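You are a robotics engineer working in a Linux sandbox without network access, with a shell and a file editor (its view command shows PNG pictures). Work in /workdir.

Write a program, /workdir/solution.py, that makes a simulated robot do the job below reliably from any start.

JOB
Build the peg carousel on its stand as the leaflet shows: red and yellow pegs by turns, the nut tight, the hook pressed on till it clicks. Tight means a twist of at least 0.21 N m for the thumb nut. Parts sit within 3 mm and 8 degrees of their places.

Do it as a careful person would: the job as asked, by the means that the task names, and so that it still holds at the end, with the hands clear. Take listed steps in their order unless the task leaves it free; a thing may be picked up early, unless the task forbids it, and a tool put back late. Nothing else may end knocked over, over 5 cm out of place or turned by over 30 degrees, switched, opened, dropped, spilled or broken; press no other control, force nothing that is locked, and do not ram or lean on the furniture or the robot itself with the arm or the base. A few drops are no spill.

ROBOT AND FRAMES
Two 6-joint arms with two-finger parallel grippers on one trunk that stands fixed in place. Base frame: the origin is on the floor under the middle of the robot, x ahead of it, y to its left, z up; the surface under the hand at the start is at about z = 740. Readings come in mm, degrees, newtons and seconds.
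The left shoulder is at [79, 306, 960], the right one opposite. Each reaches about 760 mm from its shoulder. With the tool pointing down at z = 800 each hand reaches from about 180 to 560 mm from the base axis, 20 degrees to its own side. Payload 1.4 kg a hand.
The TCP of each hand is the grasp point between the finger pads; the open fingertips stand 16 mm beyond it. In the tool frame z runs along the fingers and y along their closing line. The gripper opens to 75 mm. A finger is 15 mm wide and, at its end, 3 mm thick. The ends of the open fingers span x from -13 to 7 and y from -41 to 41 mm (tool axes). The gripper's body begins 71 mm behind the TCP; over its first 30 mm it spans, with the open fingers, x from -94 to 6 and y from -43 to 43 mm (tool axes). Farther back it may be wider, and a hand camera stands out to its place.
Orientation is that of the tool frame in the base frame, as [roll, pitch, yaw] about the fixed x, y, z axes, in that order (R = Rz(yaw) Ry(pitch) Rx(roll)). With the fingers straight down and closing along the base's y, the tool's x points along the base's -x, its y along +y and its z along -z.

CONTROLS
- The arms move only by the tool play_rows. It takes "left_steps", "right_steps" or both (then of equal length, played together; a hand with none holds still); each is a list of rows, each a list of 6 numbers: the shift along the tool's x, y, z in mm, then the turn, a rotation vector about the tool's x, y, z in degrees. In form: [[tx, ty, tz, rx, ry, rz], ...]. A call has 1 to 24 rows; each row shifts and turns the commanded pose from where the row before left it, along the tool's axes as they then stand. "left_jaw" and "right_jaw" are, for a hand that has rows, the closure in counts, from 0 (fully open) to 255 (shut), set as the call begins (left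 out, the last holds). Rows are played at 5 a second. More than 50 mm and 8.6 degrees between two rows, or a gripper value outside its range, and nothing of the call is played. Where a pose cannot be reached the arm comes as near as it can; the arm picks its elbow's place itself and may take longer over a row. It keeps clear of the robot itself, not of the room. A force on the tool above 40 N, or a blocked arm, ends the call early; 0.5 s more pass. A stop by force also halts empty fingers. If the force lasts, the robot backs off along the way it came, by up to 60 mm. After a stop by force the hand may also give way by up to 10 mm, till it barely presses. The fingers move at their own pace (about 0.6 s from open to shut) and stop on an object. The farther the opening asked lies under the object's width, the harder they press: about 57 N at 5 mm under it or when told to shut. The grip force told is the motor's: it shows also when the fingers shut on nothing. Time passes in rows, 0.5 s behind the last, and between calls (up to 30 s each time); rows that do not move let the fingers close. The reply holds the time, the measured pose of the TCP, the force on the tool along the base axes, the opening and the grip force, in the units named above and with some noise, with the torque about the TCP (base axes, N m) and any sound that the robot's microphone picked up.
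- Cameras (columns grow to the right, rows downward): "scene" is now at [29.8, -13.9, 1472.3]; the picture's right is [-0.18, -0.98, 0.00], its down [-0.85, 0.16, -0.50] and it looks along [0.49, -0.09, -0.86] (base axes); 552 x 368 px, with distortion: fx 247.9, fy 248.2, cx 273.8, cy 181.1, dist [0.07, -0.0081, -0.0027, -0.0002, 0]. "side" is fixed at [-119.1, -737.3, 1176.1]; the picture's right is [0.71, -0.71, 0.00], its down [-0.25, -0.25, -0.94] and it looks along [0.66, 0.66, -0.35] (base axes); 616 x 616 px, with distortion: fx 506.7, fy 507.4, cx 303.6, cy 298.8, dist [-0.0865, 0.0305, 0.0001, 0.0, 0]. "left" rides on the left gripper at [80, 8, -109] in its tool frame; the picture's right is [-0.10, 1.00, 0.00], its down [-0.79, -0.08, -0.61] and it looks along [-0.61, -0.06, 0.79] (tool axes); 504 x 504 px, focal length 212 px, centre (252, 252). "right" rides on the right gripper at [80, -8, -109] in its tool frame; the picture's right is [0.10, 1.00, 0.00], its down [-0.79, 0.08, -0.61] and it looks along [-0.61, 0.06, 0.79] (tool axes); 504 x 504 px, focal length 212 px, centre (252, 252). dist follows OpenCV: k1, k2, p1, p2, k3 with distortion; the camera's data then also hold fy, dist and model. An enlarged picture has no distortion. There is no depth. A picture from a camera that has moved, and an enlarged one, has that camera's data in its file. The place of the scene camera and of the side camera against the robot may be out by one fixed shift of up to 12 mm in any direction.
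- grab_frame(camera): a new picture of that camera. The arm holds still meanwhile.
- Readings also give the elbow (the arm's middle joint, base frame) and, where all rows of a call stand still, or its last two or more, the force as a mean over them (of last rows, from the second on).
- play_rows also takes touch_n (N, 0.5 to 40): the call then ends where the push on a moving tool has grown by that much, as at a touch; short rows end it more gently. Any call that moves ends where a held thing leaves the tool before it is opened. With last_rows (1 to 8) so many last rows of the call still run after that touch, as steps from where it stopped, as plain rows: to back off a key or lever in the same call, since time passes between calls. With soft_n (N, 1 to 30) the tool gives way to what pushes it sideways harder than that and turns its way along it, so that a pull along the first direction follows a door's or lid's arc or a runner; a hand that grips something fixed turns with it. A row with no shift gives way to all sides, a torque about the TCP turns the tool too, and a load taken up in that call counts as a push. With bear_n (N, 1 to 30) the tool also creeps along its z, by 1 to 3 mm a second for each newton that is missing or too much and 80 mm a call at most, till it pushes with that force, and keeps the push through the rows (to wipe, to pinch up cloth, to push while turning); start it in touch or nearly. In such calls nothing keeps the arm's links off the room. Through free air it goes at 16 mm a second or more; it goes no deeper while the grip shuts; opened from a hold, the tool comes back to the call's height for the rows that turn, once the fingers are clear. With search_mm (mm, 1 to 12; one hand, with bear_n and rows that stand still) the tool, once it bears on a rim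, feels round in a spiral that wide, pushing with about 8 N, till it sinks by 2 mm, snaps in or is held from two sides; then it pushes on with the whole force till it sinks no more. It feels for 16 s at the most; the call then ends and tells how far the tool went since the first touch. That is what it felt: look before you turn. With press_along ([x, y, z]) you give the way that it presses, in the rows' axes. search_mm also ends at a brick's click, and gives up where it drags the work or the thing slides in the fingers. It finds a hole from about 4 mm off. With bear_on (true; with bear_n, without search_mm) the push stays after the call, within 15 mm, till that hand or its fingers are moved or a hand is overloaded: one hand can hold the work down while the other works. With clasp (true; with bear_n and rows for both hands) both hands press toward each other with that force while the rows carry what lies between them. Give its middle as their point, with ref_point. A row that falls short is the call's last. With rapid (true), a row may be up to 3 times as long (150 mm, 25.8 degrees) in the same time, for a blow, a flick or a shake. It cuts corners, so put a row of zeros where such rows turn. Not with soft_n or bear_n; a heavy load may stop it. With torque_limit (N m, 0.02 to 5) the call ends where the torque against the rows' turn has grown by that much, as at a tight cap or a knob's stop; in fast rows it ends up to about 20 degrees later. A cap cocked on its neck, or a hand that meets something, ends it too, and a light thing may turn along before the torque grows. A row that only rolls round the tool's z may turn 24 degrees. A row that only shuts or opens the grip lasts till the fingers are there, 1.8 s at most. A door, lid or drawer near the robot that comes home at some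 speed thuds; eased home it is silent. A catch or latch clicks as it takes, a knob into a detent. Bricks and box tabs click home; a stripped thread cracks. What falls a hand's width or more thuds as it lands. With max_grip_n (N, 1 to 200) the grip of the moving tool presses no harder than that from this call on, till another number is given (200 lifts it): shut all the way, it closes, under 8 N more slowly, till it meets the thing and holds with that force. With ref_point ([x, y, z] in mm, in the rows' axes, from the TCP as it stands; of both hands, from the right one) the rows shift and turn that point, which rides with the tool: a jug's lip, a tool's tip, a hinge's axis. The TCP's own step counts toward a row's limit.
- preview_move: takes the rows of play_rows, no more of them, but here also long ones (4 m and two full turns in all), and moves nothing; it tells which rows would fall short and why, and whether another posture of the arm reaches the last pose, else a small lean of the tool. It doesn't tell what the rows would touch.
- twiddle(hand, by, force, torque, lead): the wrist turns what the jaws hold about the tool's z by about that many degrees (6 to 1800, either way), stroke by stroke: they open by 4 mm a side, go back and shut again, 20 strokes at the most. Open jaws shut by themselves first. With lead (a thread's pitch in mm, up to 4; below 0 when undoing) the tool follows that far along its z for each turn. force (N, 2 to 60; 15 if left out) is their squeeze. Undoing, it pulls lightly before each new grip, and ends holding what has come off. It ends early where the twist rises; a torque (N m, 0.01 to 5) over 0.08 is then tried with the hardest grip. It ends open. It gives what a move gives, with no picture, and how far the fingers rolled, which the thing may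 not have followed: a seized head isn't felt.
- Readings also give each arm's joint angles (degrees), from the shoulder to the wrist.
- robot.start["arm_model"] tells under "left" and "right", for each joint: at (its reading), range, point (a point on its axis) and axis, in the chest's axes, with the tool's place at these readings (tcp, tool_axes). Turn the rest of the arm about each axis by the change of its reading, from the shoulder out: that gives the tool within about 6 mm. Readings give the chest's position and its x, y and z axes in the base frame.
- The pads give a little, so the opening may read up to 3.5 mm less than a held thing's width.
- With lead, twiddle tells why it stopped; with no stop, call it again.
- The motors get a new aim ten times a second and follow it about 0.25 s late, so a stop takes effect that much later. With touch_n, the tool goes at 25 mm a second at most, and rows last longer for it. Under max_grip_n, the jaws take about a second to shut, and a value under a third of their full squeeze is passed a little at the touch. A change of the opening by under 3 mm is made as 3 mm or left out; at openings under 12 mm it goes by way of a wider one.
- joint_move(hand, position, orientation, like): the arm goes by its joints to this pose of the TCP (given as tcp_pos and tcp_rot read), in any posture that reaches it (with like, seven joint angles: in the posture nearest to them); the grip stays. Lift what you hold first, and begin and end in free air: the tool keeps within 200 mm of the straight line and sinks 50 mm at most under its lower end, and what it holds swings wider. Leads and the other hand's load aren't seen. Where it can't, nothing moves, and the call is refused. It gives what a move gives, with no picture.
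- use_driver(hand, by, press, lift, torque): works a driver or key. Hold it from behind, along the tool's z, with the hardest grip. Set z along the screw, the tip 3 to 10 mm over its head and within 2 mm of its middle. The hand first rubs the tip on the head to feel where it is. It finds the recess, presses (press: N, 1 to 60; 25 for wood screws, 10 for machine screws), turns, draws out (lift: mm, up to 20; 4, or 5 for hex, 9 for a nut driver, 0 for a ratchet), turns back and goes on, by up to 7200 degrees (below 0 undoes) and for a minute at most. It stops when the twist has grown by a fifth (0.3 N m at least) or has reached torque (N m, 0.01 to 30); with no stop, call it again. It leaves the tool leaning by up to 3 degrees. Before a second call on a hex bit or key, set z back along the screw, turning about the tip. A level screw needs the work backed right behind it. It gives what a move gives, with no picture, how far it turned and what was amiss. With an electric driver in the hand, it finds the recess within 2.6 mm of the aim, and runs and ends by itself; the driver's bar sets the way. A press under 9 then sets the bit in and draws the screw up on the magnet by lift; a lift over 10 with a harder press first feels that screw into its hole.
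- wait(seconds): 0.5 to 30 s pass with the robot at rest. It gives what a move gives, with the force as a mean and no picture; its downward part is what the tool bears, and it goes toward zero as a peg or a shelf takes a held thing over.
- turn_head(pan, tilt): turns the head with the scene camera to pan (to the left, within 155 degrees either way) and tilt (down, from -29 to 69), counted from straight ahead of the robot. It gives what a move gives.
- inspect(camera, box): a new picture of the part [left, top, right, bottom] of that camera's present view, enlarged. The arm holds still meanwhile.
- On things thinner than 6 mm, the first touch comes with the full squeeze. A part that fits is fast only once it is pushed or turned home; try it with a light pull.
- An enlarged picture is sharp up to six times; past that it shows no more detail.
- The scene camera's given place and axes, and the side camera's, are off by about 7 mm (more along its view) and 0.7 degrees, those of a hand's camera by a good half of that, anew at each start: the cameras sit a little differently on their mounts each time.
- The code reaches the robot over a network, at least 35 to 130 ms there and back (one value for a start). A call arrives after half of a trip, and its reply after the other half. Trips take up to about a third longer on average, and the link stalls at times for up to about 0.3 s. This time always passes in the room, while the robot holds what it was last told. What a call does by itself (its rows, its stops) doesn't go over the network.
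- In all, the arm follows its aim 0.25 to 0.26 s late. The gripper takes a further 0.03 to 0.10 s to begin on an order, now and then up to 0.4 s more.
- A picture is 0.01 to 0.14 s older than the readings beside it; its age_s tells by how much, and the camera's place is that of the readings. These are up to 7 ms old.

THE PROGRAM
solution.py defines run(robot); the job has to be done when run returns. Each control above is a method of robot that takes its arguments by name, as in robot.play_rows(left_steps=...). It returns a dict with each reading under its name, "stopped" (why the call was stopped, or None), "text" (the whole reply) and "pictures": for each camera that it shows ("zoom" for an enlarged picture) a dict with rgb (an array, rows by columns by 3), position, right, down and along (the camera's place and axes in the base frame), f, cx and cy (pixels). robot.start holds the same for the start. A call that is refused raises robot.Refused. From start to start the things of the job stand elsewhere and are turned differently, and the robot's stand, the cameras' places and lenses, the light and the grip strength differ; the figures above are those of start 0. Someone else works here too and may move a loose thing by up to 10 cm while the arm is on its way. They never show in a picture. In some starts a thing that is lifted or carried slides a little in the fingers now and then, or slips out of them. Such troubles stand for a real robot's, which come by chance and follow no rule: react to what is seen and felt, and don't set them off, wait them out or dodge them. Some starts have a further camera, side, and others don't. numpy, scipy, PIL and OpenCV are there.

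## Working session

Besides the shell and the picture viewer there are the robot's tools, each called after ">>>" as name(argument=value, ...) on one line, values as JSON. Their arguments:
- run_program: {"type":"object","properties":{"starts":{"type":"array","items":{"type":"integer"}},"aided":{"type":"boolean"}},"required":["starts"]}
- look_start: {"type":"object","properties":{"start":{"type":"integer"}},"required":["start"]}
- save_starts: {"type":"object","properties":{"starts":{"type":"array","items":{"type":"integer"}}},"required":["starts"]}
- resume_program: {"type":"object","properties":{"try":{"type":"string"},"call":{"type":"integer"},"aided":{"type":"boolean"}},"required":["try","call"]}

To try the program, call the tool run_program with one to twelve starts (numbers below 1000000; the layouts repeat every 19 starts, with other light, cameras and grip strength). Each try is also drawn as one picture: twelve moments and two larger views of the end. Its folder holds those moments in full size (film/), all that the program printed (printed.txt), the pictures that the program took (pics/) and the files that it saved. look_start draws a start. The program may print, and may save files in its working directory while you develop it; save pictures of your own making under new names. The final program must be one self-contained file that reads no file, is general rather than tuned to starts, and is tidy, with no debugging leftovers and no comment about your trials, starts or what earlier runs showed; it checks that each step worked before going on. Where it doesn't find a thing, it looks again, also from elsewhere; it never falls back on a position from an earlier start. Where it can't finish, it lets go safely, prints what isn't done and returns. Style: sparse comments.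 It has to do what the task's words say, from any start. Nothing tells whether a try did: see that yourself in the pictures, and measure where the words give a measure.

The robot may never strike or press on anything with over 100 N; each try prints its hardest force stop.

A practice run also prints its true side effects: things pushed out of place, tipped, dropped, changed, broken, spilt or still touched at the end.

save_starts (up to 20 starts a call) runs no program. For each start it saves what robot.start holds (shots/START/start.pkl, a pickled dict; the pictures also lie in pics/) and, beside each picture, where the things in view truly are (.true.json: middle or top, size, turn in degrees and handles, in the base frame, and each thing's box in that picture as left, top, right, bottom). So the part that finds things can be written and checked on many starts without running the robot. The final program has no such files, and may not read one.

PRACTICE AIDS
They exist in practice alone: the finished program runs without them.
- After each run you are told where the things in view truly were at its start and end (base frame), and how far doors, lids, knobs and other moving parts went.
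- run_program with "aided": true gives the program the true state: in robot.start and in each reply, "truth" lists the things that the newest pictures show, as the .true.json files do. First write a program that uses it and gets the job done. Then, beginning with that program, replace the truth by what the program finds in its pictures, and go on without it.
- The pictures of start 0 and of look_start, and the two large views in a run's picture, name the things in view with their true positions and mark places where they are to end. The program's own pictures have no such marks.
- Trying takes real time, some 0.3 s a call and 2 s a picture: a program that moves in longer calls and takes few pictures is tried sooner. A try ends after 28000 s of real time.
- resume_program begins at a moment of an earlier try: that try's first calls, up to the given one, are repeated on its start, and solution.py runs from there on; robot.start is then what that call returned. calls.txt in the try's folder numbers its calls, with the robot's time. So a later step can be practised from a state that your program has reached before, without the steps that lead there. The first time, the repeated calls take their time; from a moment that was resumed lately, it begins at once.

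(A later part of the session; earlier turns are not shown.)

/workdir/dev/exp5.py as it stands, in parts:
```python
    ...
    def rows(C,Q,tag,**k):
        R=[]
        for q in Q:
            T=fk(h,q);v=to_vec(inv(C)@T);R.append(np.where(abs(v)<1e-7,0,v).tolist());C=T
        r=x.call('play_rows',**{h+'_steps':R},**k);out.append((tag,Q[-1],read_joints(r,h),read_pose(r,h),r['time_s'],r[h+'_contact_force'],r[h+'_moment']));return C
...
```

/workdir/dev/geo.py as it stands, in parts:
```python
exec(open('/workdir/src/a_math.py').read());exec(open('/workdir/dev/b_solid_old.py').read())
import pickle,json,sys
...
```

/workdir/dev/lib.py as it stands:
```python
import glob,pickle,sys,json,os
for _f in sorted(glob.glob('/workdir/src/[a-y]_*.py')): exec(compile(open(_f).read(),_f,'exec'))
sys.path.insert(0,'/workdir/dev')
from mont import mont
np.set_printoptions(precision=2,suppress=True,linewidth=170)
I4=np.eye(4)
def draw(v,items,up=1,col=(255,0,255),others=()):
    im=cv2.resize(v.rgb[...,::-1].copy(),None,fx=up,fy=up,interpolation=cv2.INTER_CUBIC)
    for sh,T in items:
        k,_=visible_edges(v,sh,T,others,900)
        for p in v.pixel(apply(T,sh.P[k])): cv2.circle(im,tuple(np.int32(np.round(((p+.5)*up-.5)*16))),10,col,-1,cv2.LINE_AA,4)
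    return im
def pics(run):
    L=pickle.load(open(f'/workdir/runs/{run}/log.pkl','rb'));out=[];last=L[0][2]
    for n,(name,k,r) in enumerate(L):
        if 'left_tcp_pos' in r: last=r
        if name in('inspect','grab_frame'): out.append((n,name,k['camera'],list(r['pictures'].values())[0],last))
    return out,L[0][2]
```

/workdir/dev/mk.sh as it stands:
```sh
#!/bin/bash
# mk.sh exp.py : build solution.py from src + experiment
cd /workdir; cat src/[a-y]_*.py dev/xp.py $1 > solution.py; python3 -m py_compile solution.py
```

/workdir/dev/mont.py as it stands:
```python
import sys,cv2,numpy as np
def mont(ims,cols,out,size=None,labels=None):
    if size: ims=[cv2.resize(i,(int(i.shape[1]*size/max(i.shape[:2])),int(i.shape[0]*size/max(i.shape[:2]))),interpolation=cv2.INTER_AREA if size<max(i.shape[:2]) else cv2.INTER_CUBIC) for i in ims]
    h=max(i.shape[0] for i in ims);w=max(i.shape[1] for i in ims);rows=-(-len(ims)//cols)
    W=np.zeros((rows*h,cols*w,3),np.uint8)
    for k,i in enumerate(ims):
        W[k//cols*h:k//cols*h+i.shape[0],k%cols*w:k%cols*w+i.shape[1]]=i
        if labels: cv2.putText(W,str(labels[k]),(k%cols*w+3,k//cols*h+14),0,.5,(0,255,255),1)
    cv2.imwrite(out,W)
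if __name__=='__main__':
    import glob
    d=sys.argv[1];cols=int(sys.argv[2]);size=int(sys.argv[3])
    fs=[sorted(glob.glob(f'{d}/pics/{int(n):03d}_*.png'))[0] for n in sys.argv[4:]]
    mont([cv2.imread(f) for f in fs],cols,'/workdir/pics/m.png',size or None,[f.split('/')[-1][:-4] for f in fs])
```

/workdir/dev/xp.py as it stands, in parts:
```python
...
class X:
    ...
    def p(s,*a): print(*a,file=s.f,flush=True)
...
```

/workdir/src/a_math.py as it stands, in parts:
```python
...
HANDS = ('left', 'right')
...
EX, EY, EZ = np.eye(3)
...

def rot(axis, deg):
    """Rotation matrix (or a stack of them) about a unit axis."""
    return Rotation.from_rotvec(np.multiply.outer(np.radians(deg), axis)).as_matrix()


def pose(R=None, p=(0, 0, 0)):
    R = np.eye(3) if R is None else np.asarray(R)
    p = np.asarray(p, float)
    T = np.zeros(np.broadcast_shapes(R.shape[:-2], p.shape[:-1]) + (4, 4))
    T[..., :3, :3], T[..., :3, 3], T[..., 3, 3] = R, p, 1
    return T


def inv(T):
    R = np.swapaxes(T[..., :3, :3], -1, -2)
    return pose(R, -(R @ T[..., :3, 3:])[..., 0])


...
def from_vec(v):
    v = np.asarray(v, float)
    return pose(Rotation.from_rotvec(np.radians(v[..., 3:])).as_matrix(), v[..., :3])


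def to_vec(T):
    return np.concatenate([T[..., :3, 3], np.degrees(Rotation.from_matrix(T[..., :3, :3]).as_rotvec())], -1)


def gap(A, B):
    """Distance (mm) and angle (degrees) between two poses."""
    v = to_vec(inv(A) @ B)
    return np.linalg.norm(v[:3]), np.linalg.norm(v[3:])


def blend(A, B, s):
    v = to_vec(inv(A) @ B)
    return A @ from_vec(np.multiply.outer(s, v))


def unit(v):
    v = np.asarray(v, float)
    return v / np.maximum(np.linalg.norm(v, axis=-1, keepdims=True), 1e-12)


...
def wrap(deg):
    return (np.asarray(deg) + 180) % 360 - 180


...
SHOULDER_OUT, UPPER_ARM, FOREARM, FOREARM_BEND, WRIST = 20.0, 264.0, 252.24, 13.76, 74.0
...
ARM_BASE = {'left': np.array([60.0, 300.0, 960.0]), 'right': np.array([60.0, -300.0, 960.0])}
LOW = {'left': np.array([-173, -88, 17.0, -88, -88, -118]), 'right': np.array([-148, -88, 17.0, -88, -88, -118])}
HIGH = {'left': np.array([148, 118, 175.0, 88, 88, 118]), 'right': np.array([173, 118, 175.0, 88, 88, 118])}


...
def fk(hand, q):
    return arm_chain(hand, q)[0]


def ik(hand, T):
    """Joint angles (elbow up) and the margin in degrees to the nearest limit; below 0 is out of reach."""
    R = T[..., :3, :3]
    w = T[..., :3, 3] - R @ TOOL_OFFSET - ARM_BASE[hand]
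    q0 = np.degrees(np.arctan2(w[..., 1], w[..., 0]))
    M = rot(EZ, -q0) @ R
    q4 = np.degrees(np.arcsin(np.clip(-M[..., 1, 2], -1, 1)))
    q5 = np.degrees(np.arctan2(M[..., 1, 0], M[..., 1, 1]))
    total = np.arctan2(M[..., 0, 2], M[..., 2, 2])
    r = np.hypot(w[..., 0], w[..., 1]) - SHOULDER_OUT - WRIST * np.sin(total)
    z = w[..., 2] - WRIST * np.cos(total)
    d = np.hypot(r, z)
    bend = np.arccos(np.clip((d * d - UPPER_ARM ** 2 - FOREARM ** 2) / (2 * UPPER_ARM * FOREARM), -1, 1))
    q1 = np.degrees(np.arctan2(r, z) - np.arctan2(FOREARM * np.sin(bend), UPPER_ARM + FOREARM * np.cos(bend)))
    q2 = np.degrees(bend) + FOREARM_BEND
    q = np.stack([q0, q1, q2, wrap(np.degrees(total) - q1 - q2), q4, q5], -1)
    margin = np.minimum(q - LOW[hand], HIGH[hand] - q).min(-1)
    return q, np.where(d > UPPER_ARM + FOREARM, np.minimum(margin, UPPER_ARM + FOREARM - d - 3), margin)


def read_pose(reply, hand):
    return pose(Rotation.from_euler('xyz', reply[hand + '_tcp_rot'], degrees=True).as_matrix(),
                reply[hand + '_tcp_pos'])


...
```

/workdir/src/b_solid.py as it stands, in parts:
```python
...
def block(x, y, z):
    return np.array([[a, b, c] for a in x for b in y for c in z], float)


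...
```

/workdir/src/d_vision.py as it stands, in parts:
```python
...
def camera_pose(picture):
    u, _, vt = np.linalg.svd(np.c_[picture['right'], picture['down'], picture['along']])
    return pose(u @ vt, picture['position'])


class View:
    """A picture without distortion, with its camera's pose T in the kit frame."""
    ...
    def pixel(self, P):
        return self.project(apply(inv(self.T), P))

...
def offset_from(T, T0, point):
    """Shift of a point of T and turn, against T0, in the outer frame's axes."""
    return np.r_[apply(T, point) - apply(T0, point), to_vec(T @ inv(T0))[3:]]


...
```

```bash
cd /workdir
python3 - <<'E'
exec(open('/workdir/dev/lib.py').read())
for run in ('004_start1','005_start0'):
    L=pickle.load(open(f'runs/{run}/log.pkl','rb'));seen=0
    for n,k,r in L:
        if n=='inspect' and seen<5:
            seen+=1;p=r['pictures']['zoom'];print(k,p['rgb'].shape,{a:b for a,b in p.items() if a not in('rgb','right','down','position')})
ims=[]
for s in (0,5,12,14,15,17):
    st=pickle.load(open(f'shots/{s}/start.pkl','rb'));ims.append(st['pictures']['scene']['rgb'][...,::-1]);print(s,st['head pan, tilt'],{a:b for a,b in st['pictures']['scene'].items() if a in('position','f')})
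mont(ims,3,'pics/m.png')
E
```

```text
{'camera': 'left', 'box': [150, 170, 370, 390]} (504, 504, 3) {'along': array([ 0.61, -0.07, -0.79]), 'f': 485.5, 'cx': 233.7, 'cy': 187.9, 'age_s': 0.034}
{'camera': 'left', 'box': [150, 170, 370, 390]} (504, 504, 3) {'along': array([ 0.61, -0.07, -0.79]), 'f': 485.5, 'cx': 233.7, 'cy': 187.9, 'age_s': 0.04}
{'camera': 'right', 'box': [150, 170, 370, 390]} (504, 504, 3) {'along': array([ 0.62,  0.07, -0.78]), 'f': 485.5, 'cx': 233.7, 'cy': 187.9, 'age_s': 0.026}
{'camera': 'right', 'box': [150, 170, 370, 390]} (504, 504, 3) {'along': array([ 0.62,  0.07, -0.78]), 'f': 485.5, 'cx': 233.7, 'cy': 187.9, 'age_s': 0.029}
{'camera': 'left', 'box': [190, 284, 341, 435]} (504, 504, 3) {'along': array([-0.05, -0.92, -0.39]), 'f': 707.4, 'cx': 206.9, 'cy': -106.8, 'age_s': 0.016}
{'camera': 'side', 'box': [263, 253, 374, 365]} (616, 616, 3) {'along': array([ 0.66,  0.66, -0.35]), 'f': 2781.7, 'cx': 225.7, 'cy': 251.7, 'age_s': 0.11}
{'camera': 'scene', 'box': [228, 114, 312, 170]} (372, 552, 3) {'along': array([ 0.49, -0.09, -0.86]), 'f': 1632.7, 'cx': 300.8, 'cy': 441.6, 'age_s': 0.031}
{'camera': 'side', 'box': [131, 217, 305, 391]} (616, 616, 3) {'along': array([ 0.66,  0.66, -0.35]), 'f': 1771.7, 'cx': 611.0, 'cy': 289.5, 'age_s': 0.087}
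{'camera': 'scene', 'box': [117, 123, 271, 226]} (372, 552, 3) {'along': array([ 0.49, -0.09, -0.86]), 'f': 899.8, 'cx': 558.2, 'cy': 209.5, 'age_s': 0.018}
{'camera': 'side', 'box': [280, 256, 540, 516]} (616, 616, 3) {'along': array([ 0.66,  0.66, -0.35]), 'f': 1164.3, 'cx': 55.0, 'cy': 100.7, 'age_s': 0.064}
0 [-10.4, 59.8] {'position': array([  29.8,  -13.9, 1472.3]), 'f': 247.9}
5 [21.2, 61.4] {'position': array([  23.6,   27. , 1470.2]), 'f': 218.1}
12 [-9.9, 49.0] {'position': array([  43.7,  -15.7, 1488.1]), 'f': 225.2}
14 [-16.9, 47.7] {'position': array([  42.5,  -27. , 1490.3]), 'f': 226.3}
15 [15.1, 63.1] {'position': array([  23.6,   18.8, 1468. ]), 'f': 216.2}
17 [30.3, 62.6] {'position': array([  17. ,   36.8, 1468.7]), 'f': 227.6}
```

View /workdir/pics/m.png

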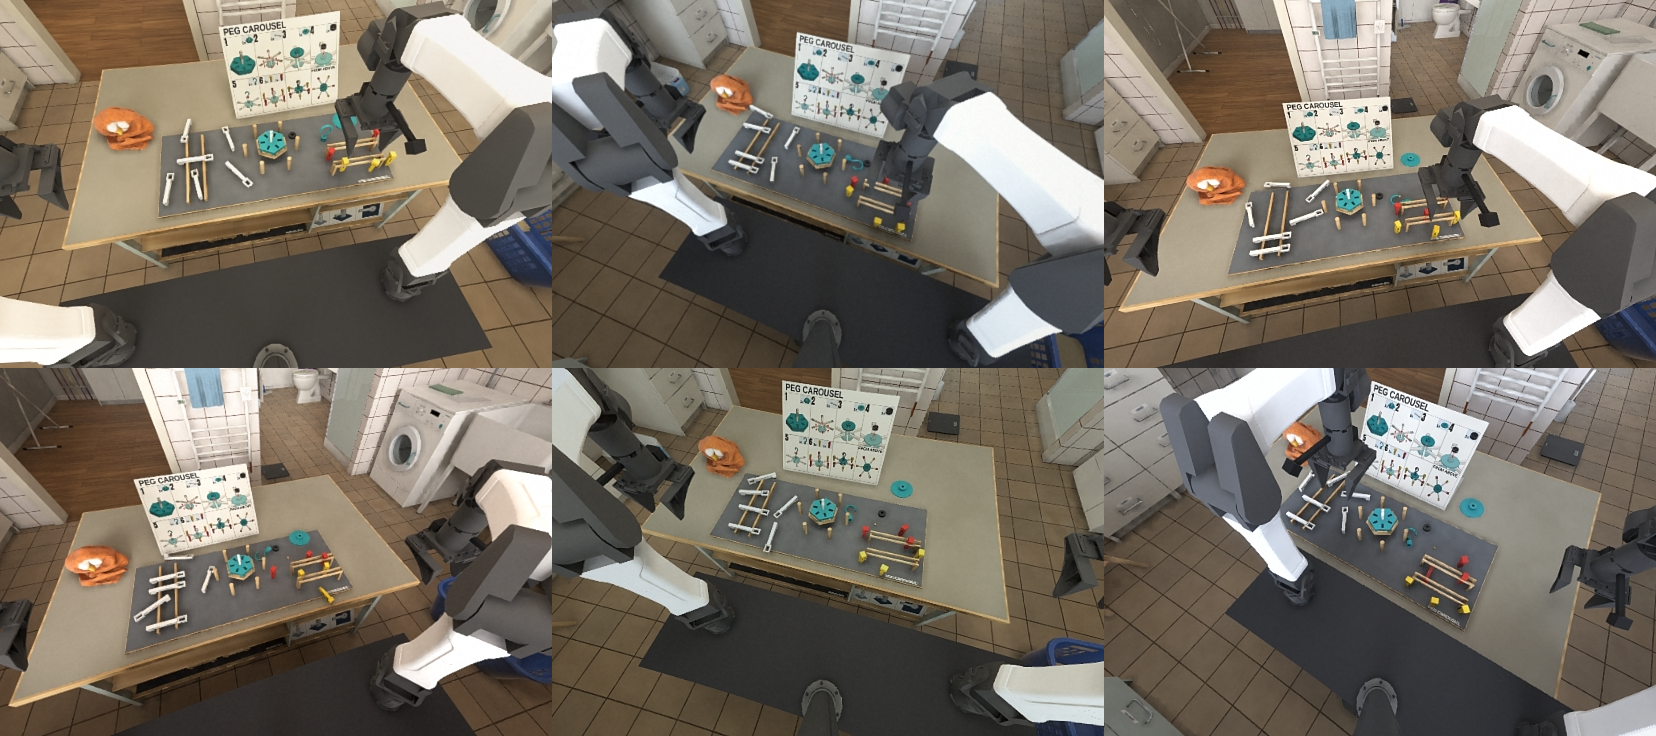

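```bash
cd /workdir; python3 - <<'E'
exec(open('/workdir/dev/lib.py').read())
st=pickle.load(open('shots/0/start.pkl','rb'));p=st['pictures']['scene'];print({a:b for a,b in p.items() if a!='rgb'}.keys(),p['right'].tolist())
K=np.array([[p['f'],0,p['cx']],[0,p['fy'],p['cy']],[0,0,1]]);T=camera_pose(p)
def bp(uv,z):
    n=cv2.undistortPoints(np.array([[uv]],float),K,np.array(p['dist'],float))[0,0];d=T[:3,:3]@[*n,1];return T[:3,3]+d*(z-T[2,3])/d[2]
for z in (870,893): print(z,bp((445,240),z),bp((70,301),z),bp((490,346),z),bp((412,292),z))
print('table',[bp(u,740) for u in((63,247),(102,70),(400,42),(463,178))])
print(st['pictures']['left']['right'].tolist(),st['pictures']['left']['position'].tolist())
E
python3 - <<'E'
import re
s=open('/workdir/src/a_math.py').read()
s=s.replace('''def rot(axis, deg):
    """Rotation matrix (or a stack of them) about a unit axis."""
    return Rotation.from_rotvec(np.multiply.outer(np.radians(deg), axis)).as_matrix()
''','''def rot(axis, deg):
    """Rotation matrix (or a stack of them) about a unit axis."""
    a = np.radians(deg)[..., None, None]
    S = np.cross(np.eye(3), axis)
    return np.eye(3) + np.sin(a) * S + (1 - np.cos(a)) * (S @ S)
''')
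s=s.replace('''def ik(hand, T):
    """Joint angles (elbow up) and the margin in degrees to the nearest limit; below 0 is out of reach."""''','''def ik(hand, T, zero=0.0):
    """Joint readings (elbow up) and the margin in degrees to the nearest limit; below 0 is out of reach."""''')
s=s.replace("wrap(np.degrees(total) - q1 - q2), q4, q5], -1)","wrap(np.degrees(total) - q1 - q2), q4, q5], -1) - zero")
s=s.replace("""LOW = {'left': np.array([-173, -88, 17.0, -88, -88, -118]), 'right': np.array([-148, -88, 17.0, -88, -88, -118])}
HIGH = {'left': np.array([148, 118, 175.0, 88, 88, 118]), 'right': np.array([173, 118, 175.0, 88, 88, 118])}
""","""LOW, HIGH = np.array([-120, -60, 26.0, -87, -87, -117]), np.array([120, 115, 160.0, 87, 87, 117])
""").replace("q - LOW[hand], HIGH[hand] - q","q - LOW, HIGH - q")
s=s.replace("np.minimum(margin, UPPER_ARM + FOREARM - d - 3)","margin + UPPER_ARM + FOREARM - d")
open('/workdir/src/a_math.py','w').write(s)
E
python3 - <<'E'
exec(open('/workdir/dev/lib.py').read())
print(rot(EZ,30)-Rotation.from_euler('z',30,degrees=True).as_matrix(),rot(unit([1,2,3]),[10,20]).shape)
q=np.array([10,20,80,30,10,40.]);print(ik('left',fk('left',q)))
Q=np.random.uniform(LOW,HIGH,(100000,6));T=fk('left',Q);t=time.time();ik('left',T);print(time.time()-t)
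E
```

```text
dict_keys(['position', 'right', 'down', 'along', 'f', 'cx', 'cy', 'fy', 'dist', 'model', 'age_s']) [-0.1806, -0.9836, 0.0]
870 [ 138.33 -451.89  870.  ] [163.11 398.62 870.  ] [ -66.28 -422.47  870.  ] [  44.46 -322.8   870.  ]
893 [ 134.19 -435.16  893.  ] [158.02 382.86 893.  ] [ -62.61 -406.87  893.  ] [  43.9  -311.01  893.  ]
table [array([342.22, 538.37, 740.  ]), array([1132.07,  545.02,  740.  ]), array([1095.29, -824.95,  740.  ]), array([ 345.42, -710.74,  740.  ])]
[0.0879, 0.9959, 0.0179] [226.2, 395.0, 1126.8]
[[0. 0. 0.]
 [0. 0. 0.]
 [0. 0. 0.]] (2, 3, 3)
(array([10., 20., 80., 30., 10., 40.]), array(54.))
0.06017613410949707
```

```bash
cd /workdir; cat > src/e_arm.py <<'E'


# ---------------------------------------------------------------- one arm: calibration and motion

DEAD_BAND = np.array([0.28, 0.95, 0.5, 0.45, 0.44, 0.42])
LEAST_STEP = np.array([0.02, 0.04, 0.04, 0.05, 0.05, 0.1])
LOCAL_ERROR = np.array([1.0, 1.0, 1.0, 0.3, 0.3, 0.3])


class Calibration:
    """A Kalman filter on the joints' zeros, a shift of the base and an error that is local to a posture."""

    def __init__(self, hand):
        self.hand, self.last = hand, None
        self.x = np.zeros(15)
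        self.P = np.diag(np.r_[0.8, 1.2, 1.2, 2.2, 2.0, 2.2, 6, 6, 6, LOCAL_ERROR] ** 2)
        # The readings are best in the middle of the work space, so the shift goes with the zeros.
        middle = np.array([0, 25, 85, 65, 0, 0.0])
        link = np.eye(15)
        link[6:9, :6] = -self.jacobian(middle, np.eye(4))[:3, :6]
        self.P = link @ self.P @ link.T

    def tool(self, q, kit, x=None):
        x = self.x if x is None else x
        T = fk(self.hand, q + x[:6])
        T = pose(from_vec(x[9:])[:3, :3] @ T[..., :3, :3], T[..., :3, 3] + x[6:9] + x[9:12])
        return inv(kit) @ T

    def joints(self, T, kit):
        T, x = kit @ T, self.x
        return ik(self.hand, pose(from_vec(x[9:])[:3, :3].T @ T[..., :3, :3], T[..., :3, 3] - x[6:9] - x[9:12]), x[:6])

    def jacobian(self, q, kit):
        T = self.tool(q, kit)
        return np.array([offset_from(self.tool(q, kit, self.x + d), T, np.zeros(3)) for d in np.eye(15) * 0.01]).T * 100

    def expect(self, q, kit):
        """The covariance of the tool's pose at a posture."""
        if self.last is not None:
            keep = np.r_[np.ones(9), np.full(6, np.exp(-np.abs(q - self.last) @ [8, 8, 6, 4, 3, 2] / 250))]
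            self.x = self.x * keep
            self.P = self.P * np.outer(keep, keep) + np.diag((1 - keep ** 2) * np.r_[np.zeros(9), LOCAL_ERROR ** 2])
        self.P = self.P + np.diag(np.r_[np.zeros(9), 0.15 * LOCAL_ERROR] ** 2)
        self.last = q
        J = self.jacobian(q, kit)
        return J @ self.P @ J.T

    def learn(self, q, kit, T, info):
        """Take in a tool pose that was fitted with the expected covariance as its prior."""
        J = self.jacobian(q, kit)
        S = J @ self.P @ J.T
        gain = self.P @ J.T @ np.linalg.inv(S)
        for _ in range(2):
            self.x = self.x + gain @ offset_from(T, self.tool(q, kit), np.zeros(3))
        self.P = self.P - gain @ (S - np.linalg.inv(info)) @ gain.T


class Arm:
    """Poses are true ones in the kit frame; q and aim are as the robot reads and commands them."""

    def __init__(self, rig, hand):
        self.rig, self.hand, self.cal = rig, hand, Calibration(hand)
        self.read(rig.reply)
        self.aim = read_pose(rig.reply, hand)
        self.mount = inv(self.aim) @ camera_pose(rig.reply['pictures'][hand])
        self.lag = np.array([-DEAD_BAND, DEAD_BAND])
        self.held, self.grip, self.gains = None, None, np.ones(3)

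    def read(self, reply):
        self.q = ik(self.hand, read_pose(reply, self.hand))[0]
        self.width = reply[self.hand + '_width']
        self.force = np.array(reply[self.hand + '_contact_force'])

    def tool(self, q=None):
        return self.cal.tool(self.q if q is None else q, self.rig.kit)

    def joints(self, T):
        return self.cal.joints(T, self.rig.kit)

    def play(self, aims, **options):
        """Play joint aims as rows. Returns why the robot stopped, if it did."""
        rows = []
        for T in fk(self.hand, np.array(aims)):
            v = to_vec(inv(self.aim) @ T)
            count = int(max(np.linalg.norm(v[:3]) / 48, np.linalg.norm(v[3:]) / 8.3)) + 1
            for X in blend(self.aim, T, np.arange(1, count + 1) / count):
                v = to_vec(inv(self.aim) @ X)
                rows.append([round(float(a), 1) for a in v[:3]] + [round(float(a), 2) for a in v[3:]])
                self.aim = self.aim @ from_vec(rows[-1])
        for first in range(0, len(rows), 24):
            stopped = self.rig.call('play_rows', **{self.hand + '_steps': rows[first:first + 24]}, **options)['stopped']
            if stopped:
                self.aim = fk(self.hand, self.q)
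                return stopped

    def follow(self, path, trust=1.0, **options):
        """Go along joint positions, with each joint's aim ahead by its friction."""
        start, ahead = self.q, ik(self.hand, self.aim)[0] - self.q
        at, aims = start.copy(), []
        way = np.zeros(6)
        moving = np.abs(np.array(path) - start).max(0) > LEAST_STEP
        for q in path:
            step = moving & (np.abs(q - at) > LEAST_STEP)
            way, at = np.where(step, np.sign(q - at), way), np.where(step, q, at)
            lag = np.where(way > 0, self.lag[1], self.lag[0])
            taut = ahead / lag > 0.6
            aims.append(np.where(way == 0, start + 0.6 * ahead,
                                 q + np.where(taut & (np.abs(q - start) < 0.5), ahead, trust * lag)))
        stopped = self.play(aims, **options)
        if not stopped and not options:
            seen = ik(self.hand, self.aim)[0] - self.q
            for side, sign in enumerate((-1, 1)):
                moved = (way == sign) & ((self.q - start) * sign > 0.15)
                new = sign * np.clip(sign * seen, 0.4 * DEAD_BAND, 1.6 * DEAD_BAND)
                self.lag[side] += np.where(moved, 0.3 * (new - self.lag[side]), 0)
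        return stopped

    def line(self, T, step=6.0, **options):
        """Go straight to a pose."""
        now = self.tool()
        far, turn = gap(now, T)
        count = int(max(far / step, turn / step * 2)) + 1
        return self.follow(self.joints(blend(now, T, np.arange(1, count + 1) / count))[0], **options)

    def settle(self, T, point=(0, 0, 0), near=(0.5, 0.5, 0.7), lean=0.8, tries=8):
        """Bring a point of the tool to where it is at pose T. Returns the error left, in tolerances."""
        scale = np.r_[near, lean, lean, lean]
        for n in range(tries + 1):
            error = offset_from(T, self.tool(), point) / scale
            if np.abs(error).max() < 1 or n == tries:
                return np.abs(error).max()
            J = np.array([offset_from(self.tool(self.q + d), self.tool(), point) for d in np.eye(6) * 0.01]).T * 100
            J = J / scale[:, None]
            turn = np.linalg.solve(J.T @ J + np.eye(6) * 0.5, J.T @ error)
            if self.follow([self.q + turn], trust=0.8):
                return np.inf

    def jaw(self, opening, force=200):
        counts = int(np.clip(round(255 * (1 - opening / 75)), 0, 255))
        return self.rig.call('play_rows', **{self.hand + '_steps': [[0] * 6], self.hand + '_jaw': counts}, max_grip_n=force)


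class Rig:
    """The robot, with its latest readings."""

    def __init__(self, robot):
        self.robot, self.reply, self.kit = robot, robot.start, np.eye(4)
        self.arms = {hand: Arm(self, hand) for hand in HANDS}

    def call(self, name, **arguments):
        self.reply = getattr(self.robot, name)(**arguments)
        if 'left_tcp_pos' in self.reply:
            for arm in self.arms.values():
                arm.read(self.reply)
        return self.reply

    def picture(self, camera, box=None):
        if box is None:
            return self.call('grab_frame', camera=camera)['pictures'][camera]
        return self.call('inspect', camera=camera, box=[int(v) for v in box])['pictures']['zoom']
E
cat > dev/exp6.py <<'E'
def run(robot):
    rig=Rig(robot);out={'start':robot.start,'tiles':[],'fing':[],'wide':[]}
    hub=[t['centre'] for t in robot.start['truth'] if 'carousel hub' in t['name']]
    for h,a in rig.arms.items():
        s=1 if h=='left' else -1
        for w in (75,36):
            a.jaw(w);out['fing'].append((h,rig.reply,rig.picture(h,[172,172,332,332])))
        a.jaw(75);out['wide'].append((h,rig.reply,rig.picture(h)))
        goal=np.array([s*95,-10,105,80,0,0.]);a.follow([a.q+(goal-a.q)*t for t in np.linspace(0,1,17)[1:]])
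    out['head']=rig.call('turn_head',pan=0,tilt=57)
    out['all']=p=rig.picture('scene',[0,0,552,368]);out['raw']=rig.picture('scene')
    hub=np.array(hub[0]) if hub else None
    if hub is None: hub=np.array([460,200,0])
    v=View(p,camera_pose(p));uv=v.pixel(block((-230,290),(-560,560),(740,830))+[hub[0],hub[1],0])
    lo,hi=np.maximum(uv.min(0),0),np.minimum(uv.max(0),[552,368]);n=np.ceil((hi-lo)/[112,74]).astype(int)
    for x in np.linspace(lo[0],hi[0]-120,n[0]):
        for y in np.linspace(lo[1],hi[1]-80,n[1]):
            out['tiles'].append(([int(x),int(y)],rig.picture('scene',[x,y,int(x)+120,int(y)+80])))
    out['truth']=rig.reply.get('truth')
    pickle.dump(out,open('out.pkl','wb'))
E
dev/mk.sh dev/exp6.py
```

```text
(no output)
```

>>> run_program(starts=[17], aided=true)

```text
start 17: the program ran to its end; ended at 16 s after 29 calls; force stops 0; side effects: none; picture: runs/010_start17/film.png
truly, at the start (base frame, mm): carousel arm middle [275.0, 516.0, 763.0], turned -90.0 degrees; carousel arm middle [366.0, 388.0, 755.0], turned 32.0 degrees; carousel arm middle [367.0, 516.0, 763.0], turned -90.0 degrees; carousel arm middle [524.0, 518.0, 754.0], turned -17.0 degrees; carousel arm middle [447.0, 622.0, 755.0], turned 11.0 degrees; carousel arm middle [483.0, 413.0, 755.0], turned 106.0 degrees; hub cover middle [673.0, 0.0, 748.0], turned 19.0 degrees; red hanging peg middle [331.0, 26.0, 757.0], turned -173.0 degrees; red hanging peg middle [410.0, -49.0, 781.0], turned -59.0 degrees; red hanging peg middle [355.0, -70.0, 787.0], turned -90.0 degrees; yellow hanging peg middle [260.0, 69.0, 781.0], turned 176.0 degrees; yellow hanging peg middle [242.0, -23.0, 781.0], turned -163.0 degrees; yellow hanging peg middle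 [266.0, -106.0, 786.0], turned -48.0 degrees; thumb nut middle [494.0, 108.0, 754.0], turned -59.0 degrees; swivel hook middle [428.0, 145.0, 756.0], turned 112.0 degrees; carousel hub middle [410.0, 250.0, 828.0], turned -90.0 degrees
truly, at the end (base frame, mm): carousel arm middle [275.0, 516.0, 763.0], turned -90.0 degrees; carousel arm middle [366.0, 388.0, 755.0], turned 32.0 degrees; carousel arm middle [367.0, 516.0, 763.0], turned -90.0 degrees; carousel arm middle [524.0, 518.0, 754.0], turned -17.0 degrees; carousel arm middle [447.0, 622.0, 755.0], turned 11.0 degrees; carousel arm middle [483.0, 413.0, 755.0], turned 106.0 degrees; hub cover middle [673.0, 0.0, 748.0], turned 19.0 degrees; red hanging peg middle [331.0, 26.0, 757.0], turned -173.0 degrees; red hanging peg middle [410.0, -49.0, 781.0], turned -59.0 degrees; red hanging peg middle [355.0, -70.0, 787.0], turned -90.0 degrees; yellow hanging peg middle [260.0, 69.0, 781.0], turned 176.0 degrees; yellow hanging peg middle [242.0, -23.0, 781.0], turned -163.0 degrees; yellow hanging peg middle [266.0, -106.0, 786.0], turned -48.0 degrees; thumb nut middle [494.0, 108.0, 754.0], turned -59.0 degrees; swivel hook middle [428.0, 145.0, 756.0], turned 112.0 degrees
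```

```bash
cd /workdir; python3 - <<'E'
exec(open('/workdir/dev/lib.py').read())
o=pickle.load(open('runs/010_start17/out.pkl','rb'))
for b,p in o['tiles']+[(0,o['all'])]: print(b,p['rgb'].shape,p['f'],p['cx'],p['cy'],p['position'],p['along'].tolist())
print(o['raw']['cx'],o['raw']['cy'],o['raw']['f'],o['raw']['fy'],[ (f[1][f[0]+'_width']) for f in o['fing']])
ims=[o['all']['rgb'][...,::-1],o['raw']['rgb'][...,::-1]]+[p['rgb'][...,::-1] for b,p in o['tiles']]+[f[2]['rgb'][...,::-1] for f in o['fing']]
mont(ims,5,'pics/m.png',380)
E
```

```text
[0, 127] (372, 552, 3) 1094.1 1245.4 250.0 [  34.9    0.  1476.2] [0.544, -0.0001, -0.8391]
[0, 162] (372, 552, 3) 1093.0 1245.0 87.5 [  34.9    0.  1476.2] [0.544, -0.0001, -0.8391]
[0, 197] (372, 552, 3) 1096.3 1246.2 -74.9 [  34.9    0.  1476.2] [0.544, -0.0001, -0.8391]
[90, 127] (372, 552, 3) 1069.3 839.3 250.9 [  34.9    0.  1476.2] [0.544, -0.0001, -0.8391]
[90, 162] (372, 552, 3) 1069.3 839.6 88.6 [  34.9    0.  1476.2] [0.544, -0.0001, -0.8391]
[90, 197] (372, 552, 3) 1074.6 841.7 -74.1 [  34.9    0.  1476.2] [0.544, -0.0001, -0.8391]
[181, 127] (372, 552, 3) 1057.1 425.9 250.5 [  34.9    0.  1476.2] [0.544, -0.0001, -0.8391]
[181, 162] (372, 552, 3) 1057.1 425.9 89.5 [  34.9    0.  1476.2] [0.544, -0.0001, -0.8391]
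[181, 197] (372, 552, 3) 1057.1 425.9 -71.1 [  34.9    0.  1476.2] [0.544, -0.0001, -0.8391]
[272, 127] (372, 552, 3) 1064.1 8.6 251.1 [  34.9    0.  1476.2] [0.544, -0.0001, -0.8391]
[272, 162] (372, 552, 3) 1063.1 8.9 88.8 [  34.9    0.  1476.2] [0.544, -0.0001, -0.8391]
[272, 197] (372, 552, 3) 1064.8 8.3 -73.0 [  34.9    0.  1476.2] [0.544, -0.0001, -0.8391]
0 (372, 552, 3) 239.5 273.8 182.3 [  34.9    0.  1476.2] [0.544, 0.0, -0.8391]
273.8 181.1 227.6 227.8 [75.0, 36.1, 75.0, 36.1]
```

View /workdir/pics/m.png

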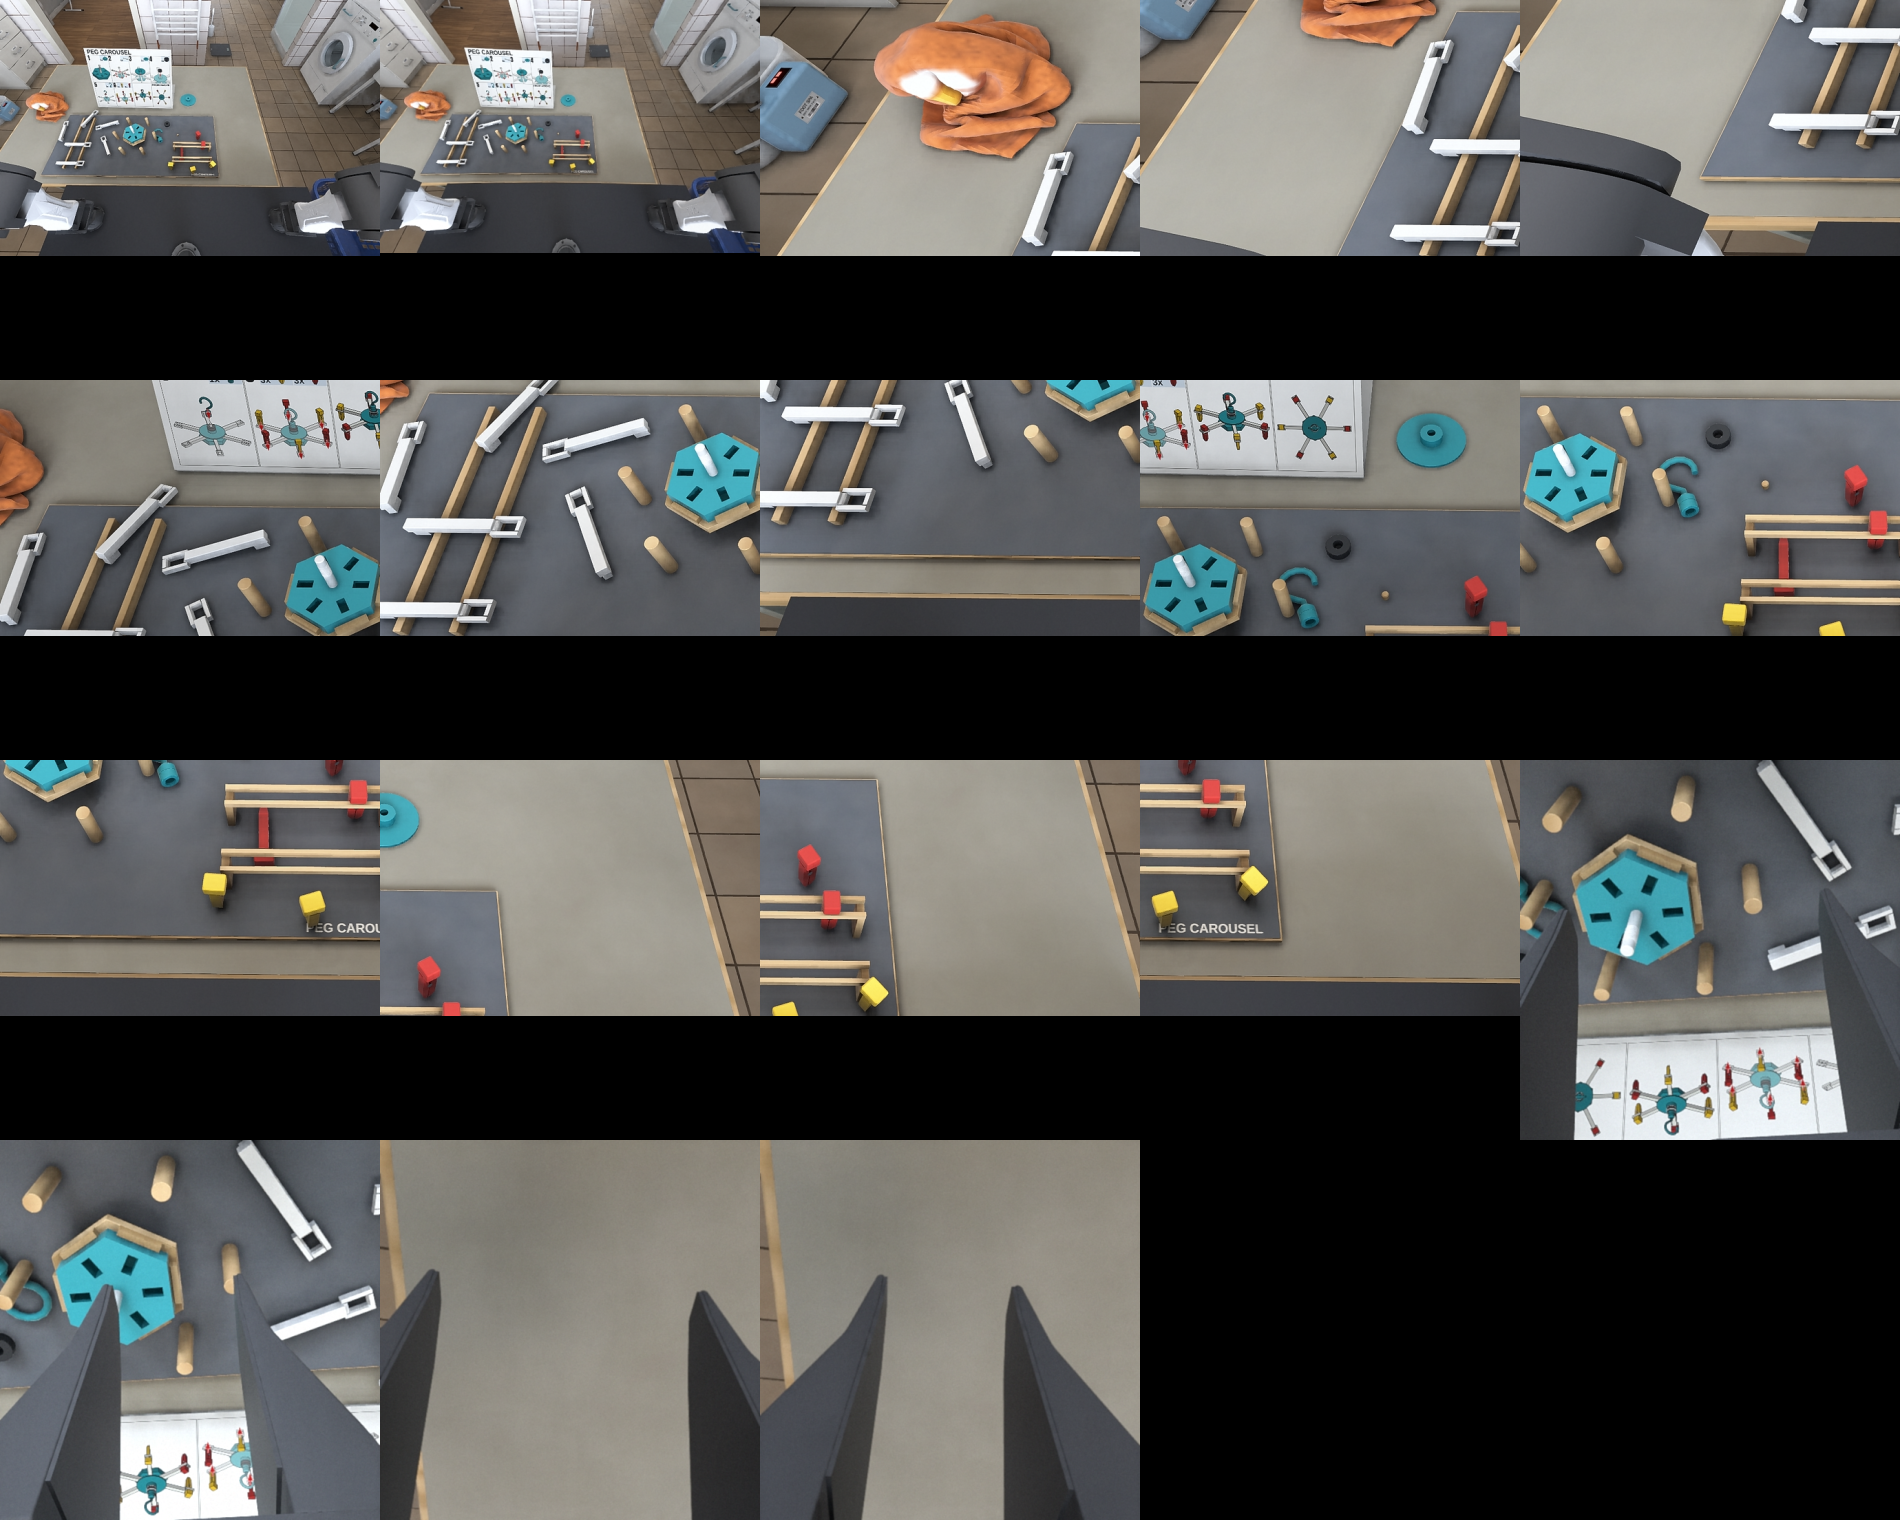

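```bash
cd /workdir; cat > dev/exp6.py <<'E'
def run(robot):
    rig=Rig(robot);out={'start':robot.start,'tiles':[],'fing':[],'wide':[]}
    def go(a,goal): a.follow([a.q+(goal-a.q)*t for t in np.linspace(0,1,17)[1:]])
    for h,a in rig.arms.items(): go(a,np.array([(1 if h=='left' else -1)*95,-10,105,80,0,0.]))
    out['head']=rig.call('turn_head',pan=0,tilt=57)
    out['all']=p=rig.picture('scene',[0,0,552,368]);out['truth']=rig.reply.get('truth')
    hub=np.array([t['centre'] for t in out['truth']+robot.start['truth'] if 'carousel hub' in t['name']][0]);out['hub']=hub
    v=View(p,camera_pose(p));uv=v.pixel(block((-220,290),(-520,520),(740,830))+[hub[0],hub[1],0])
    lo,hi=np.maximum(uv.min(0),0),np.minimum(uv.max(0),[552,368]);n=np.ceil((hi-lo-[120,80])/[105,66]).astype(int)+1
    for x in np.linspace(lo[0],hi[0]-120,n[0]):
        for y in np.linspace(lo[1],hi[1]-80,n[1]):
            out['tiles'].append(([int(x),int(y)],rig.picture('scene',[x,y,int(x)+120,int(y)+80])))
    for h,a in rig.arms.items():
        s=1 if h=='left' else -1;q0=a.q
        spot=np.array([hub[0]-70,hub[1]+s*510,740]);d=spot-ARM_BASE[h];az=np.degrees(np.arctan2(d[1],d[0]))
        R=tool(az,-5);go(a,ik(h,pose(R,spot-(R@a.mount[:3,2])*190))[0])
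        for w in (75,30):
            a.jaw(w);out['fing'].append((h,rig.reply,rig.picture(h,[172,172,332,332])))
        a.jaw(75)
        for az,t,roll,p in ((-s*25,10,0,[-130,s*60,160]),(-s*40,15,s*60,[-60,s*170,130]),(0,5,-s*50,[-110,s*150,130])):
            q,m=ik(h,pose(tool(az,t,roll),hub+p))
            if m>0: go(a,q);out['wide'].append((h,rig.reply,rig.picture(h)))
        go(a,q0)
    pickle.dump(out,open('out.pkl','wb'))
E
dev/mk.sh dev/exp6.py
```

```text
(no output)
```

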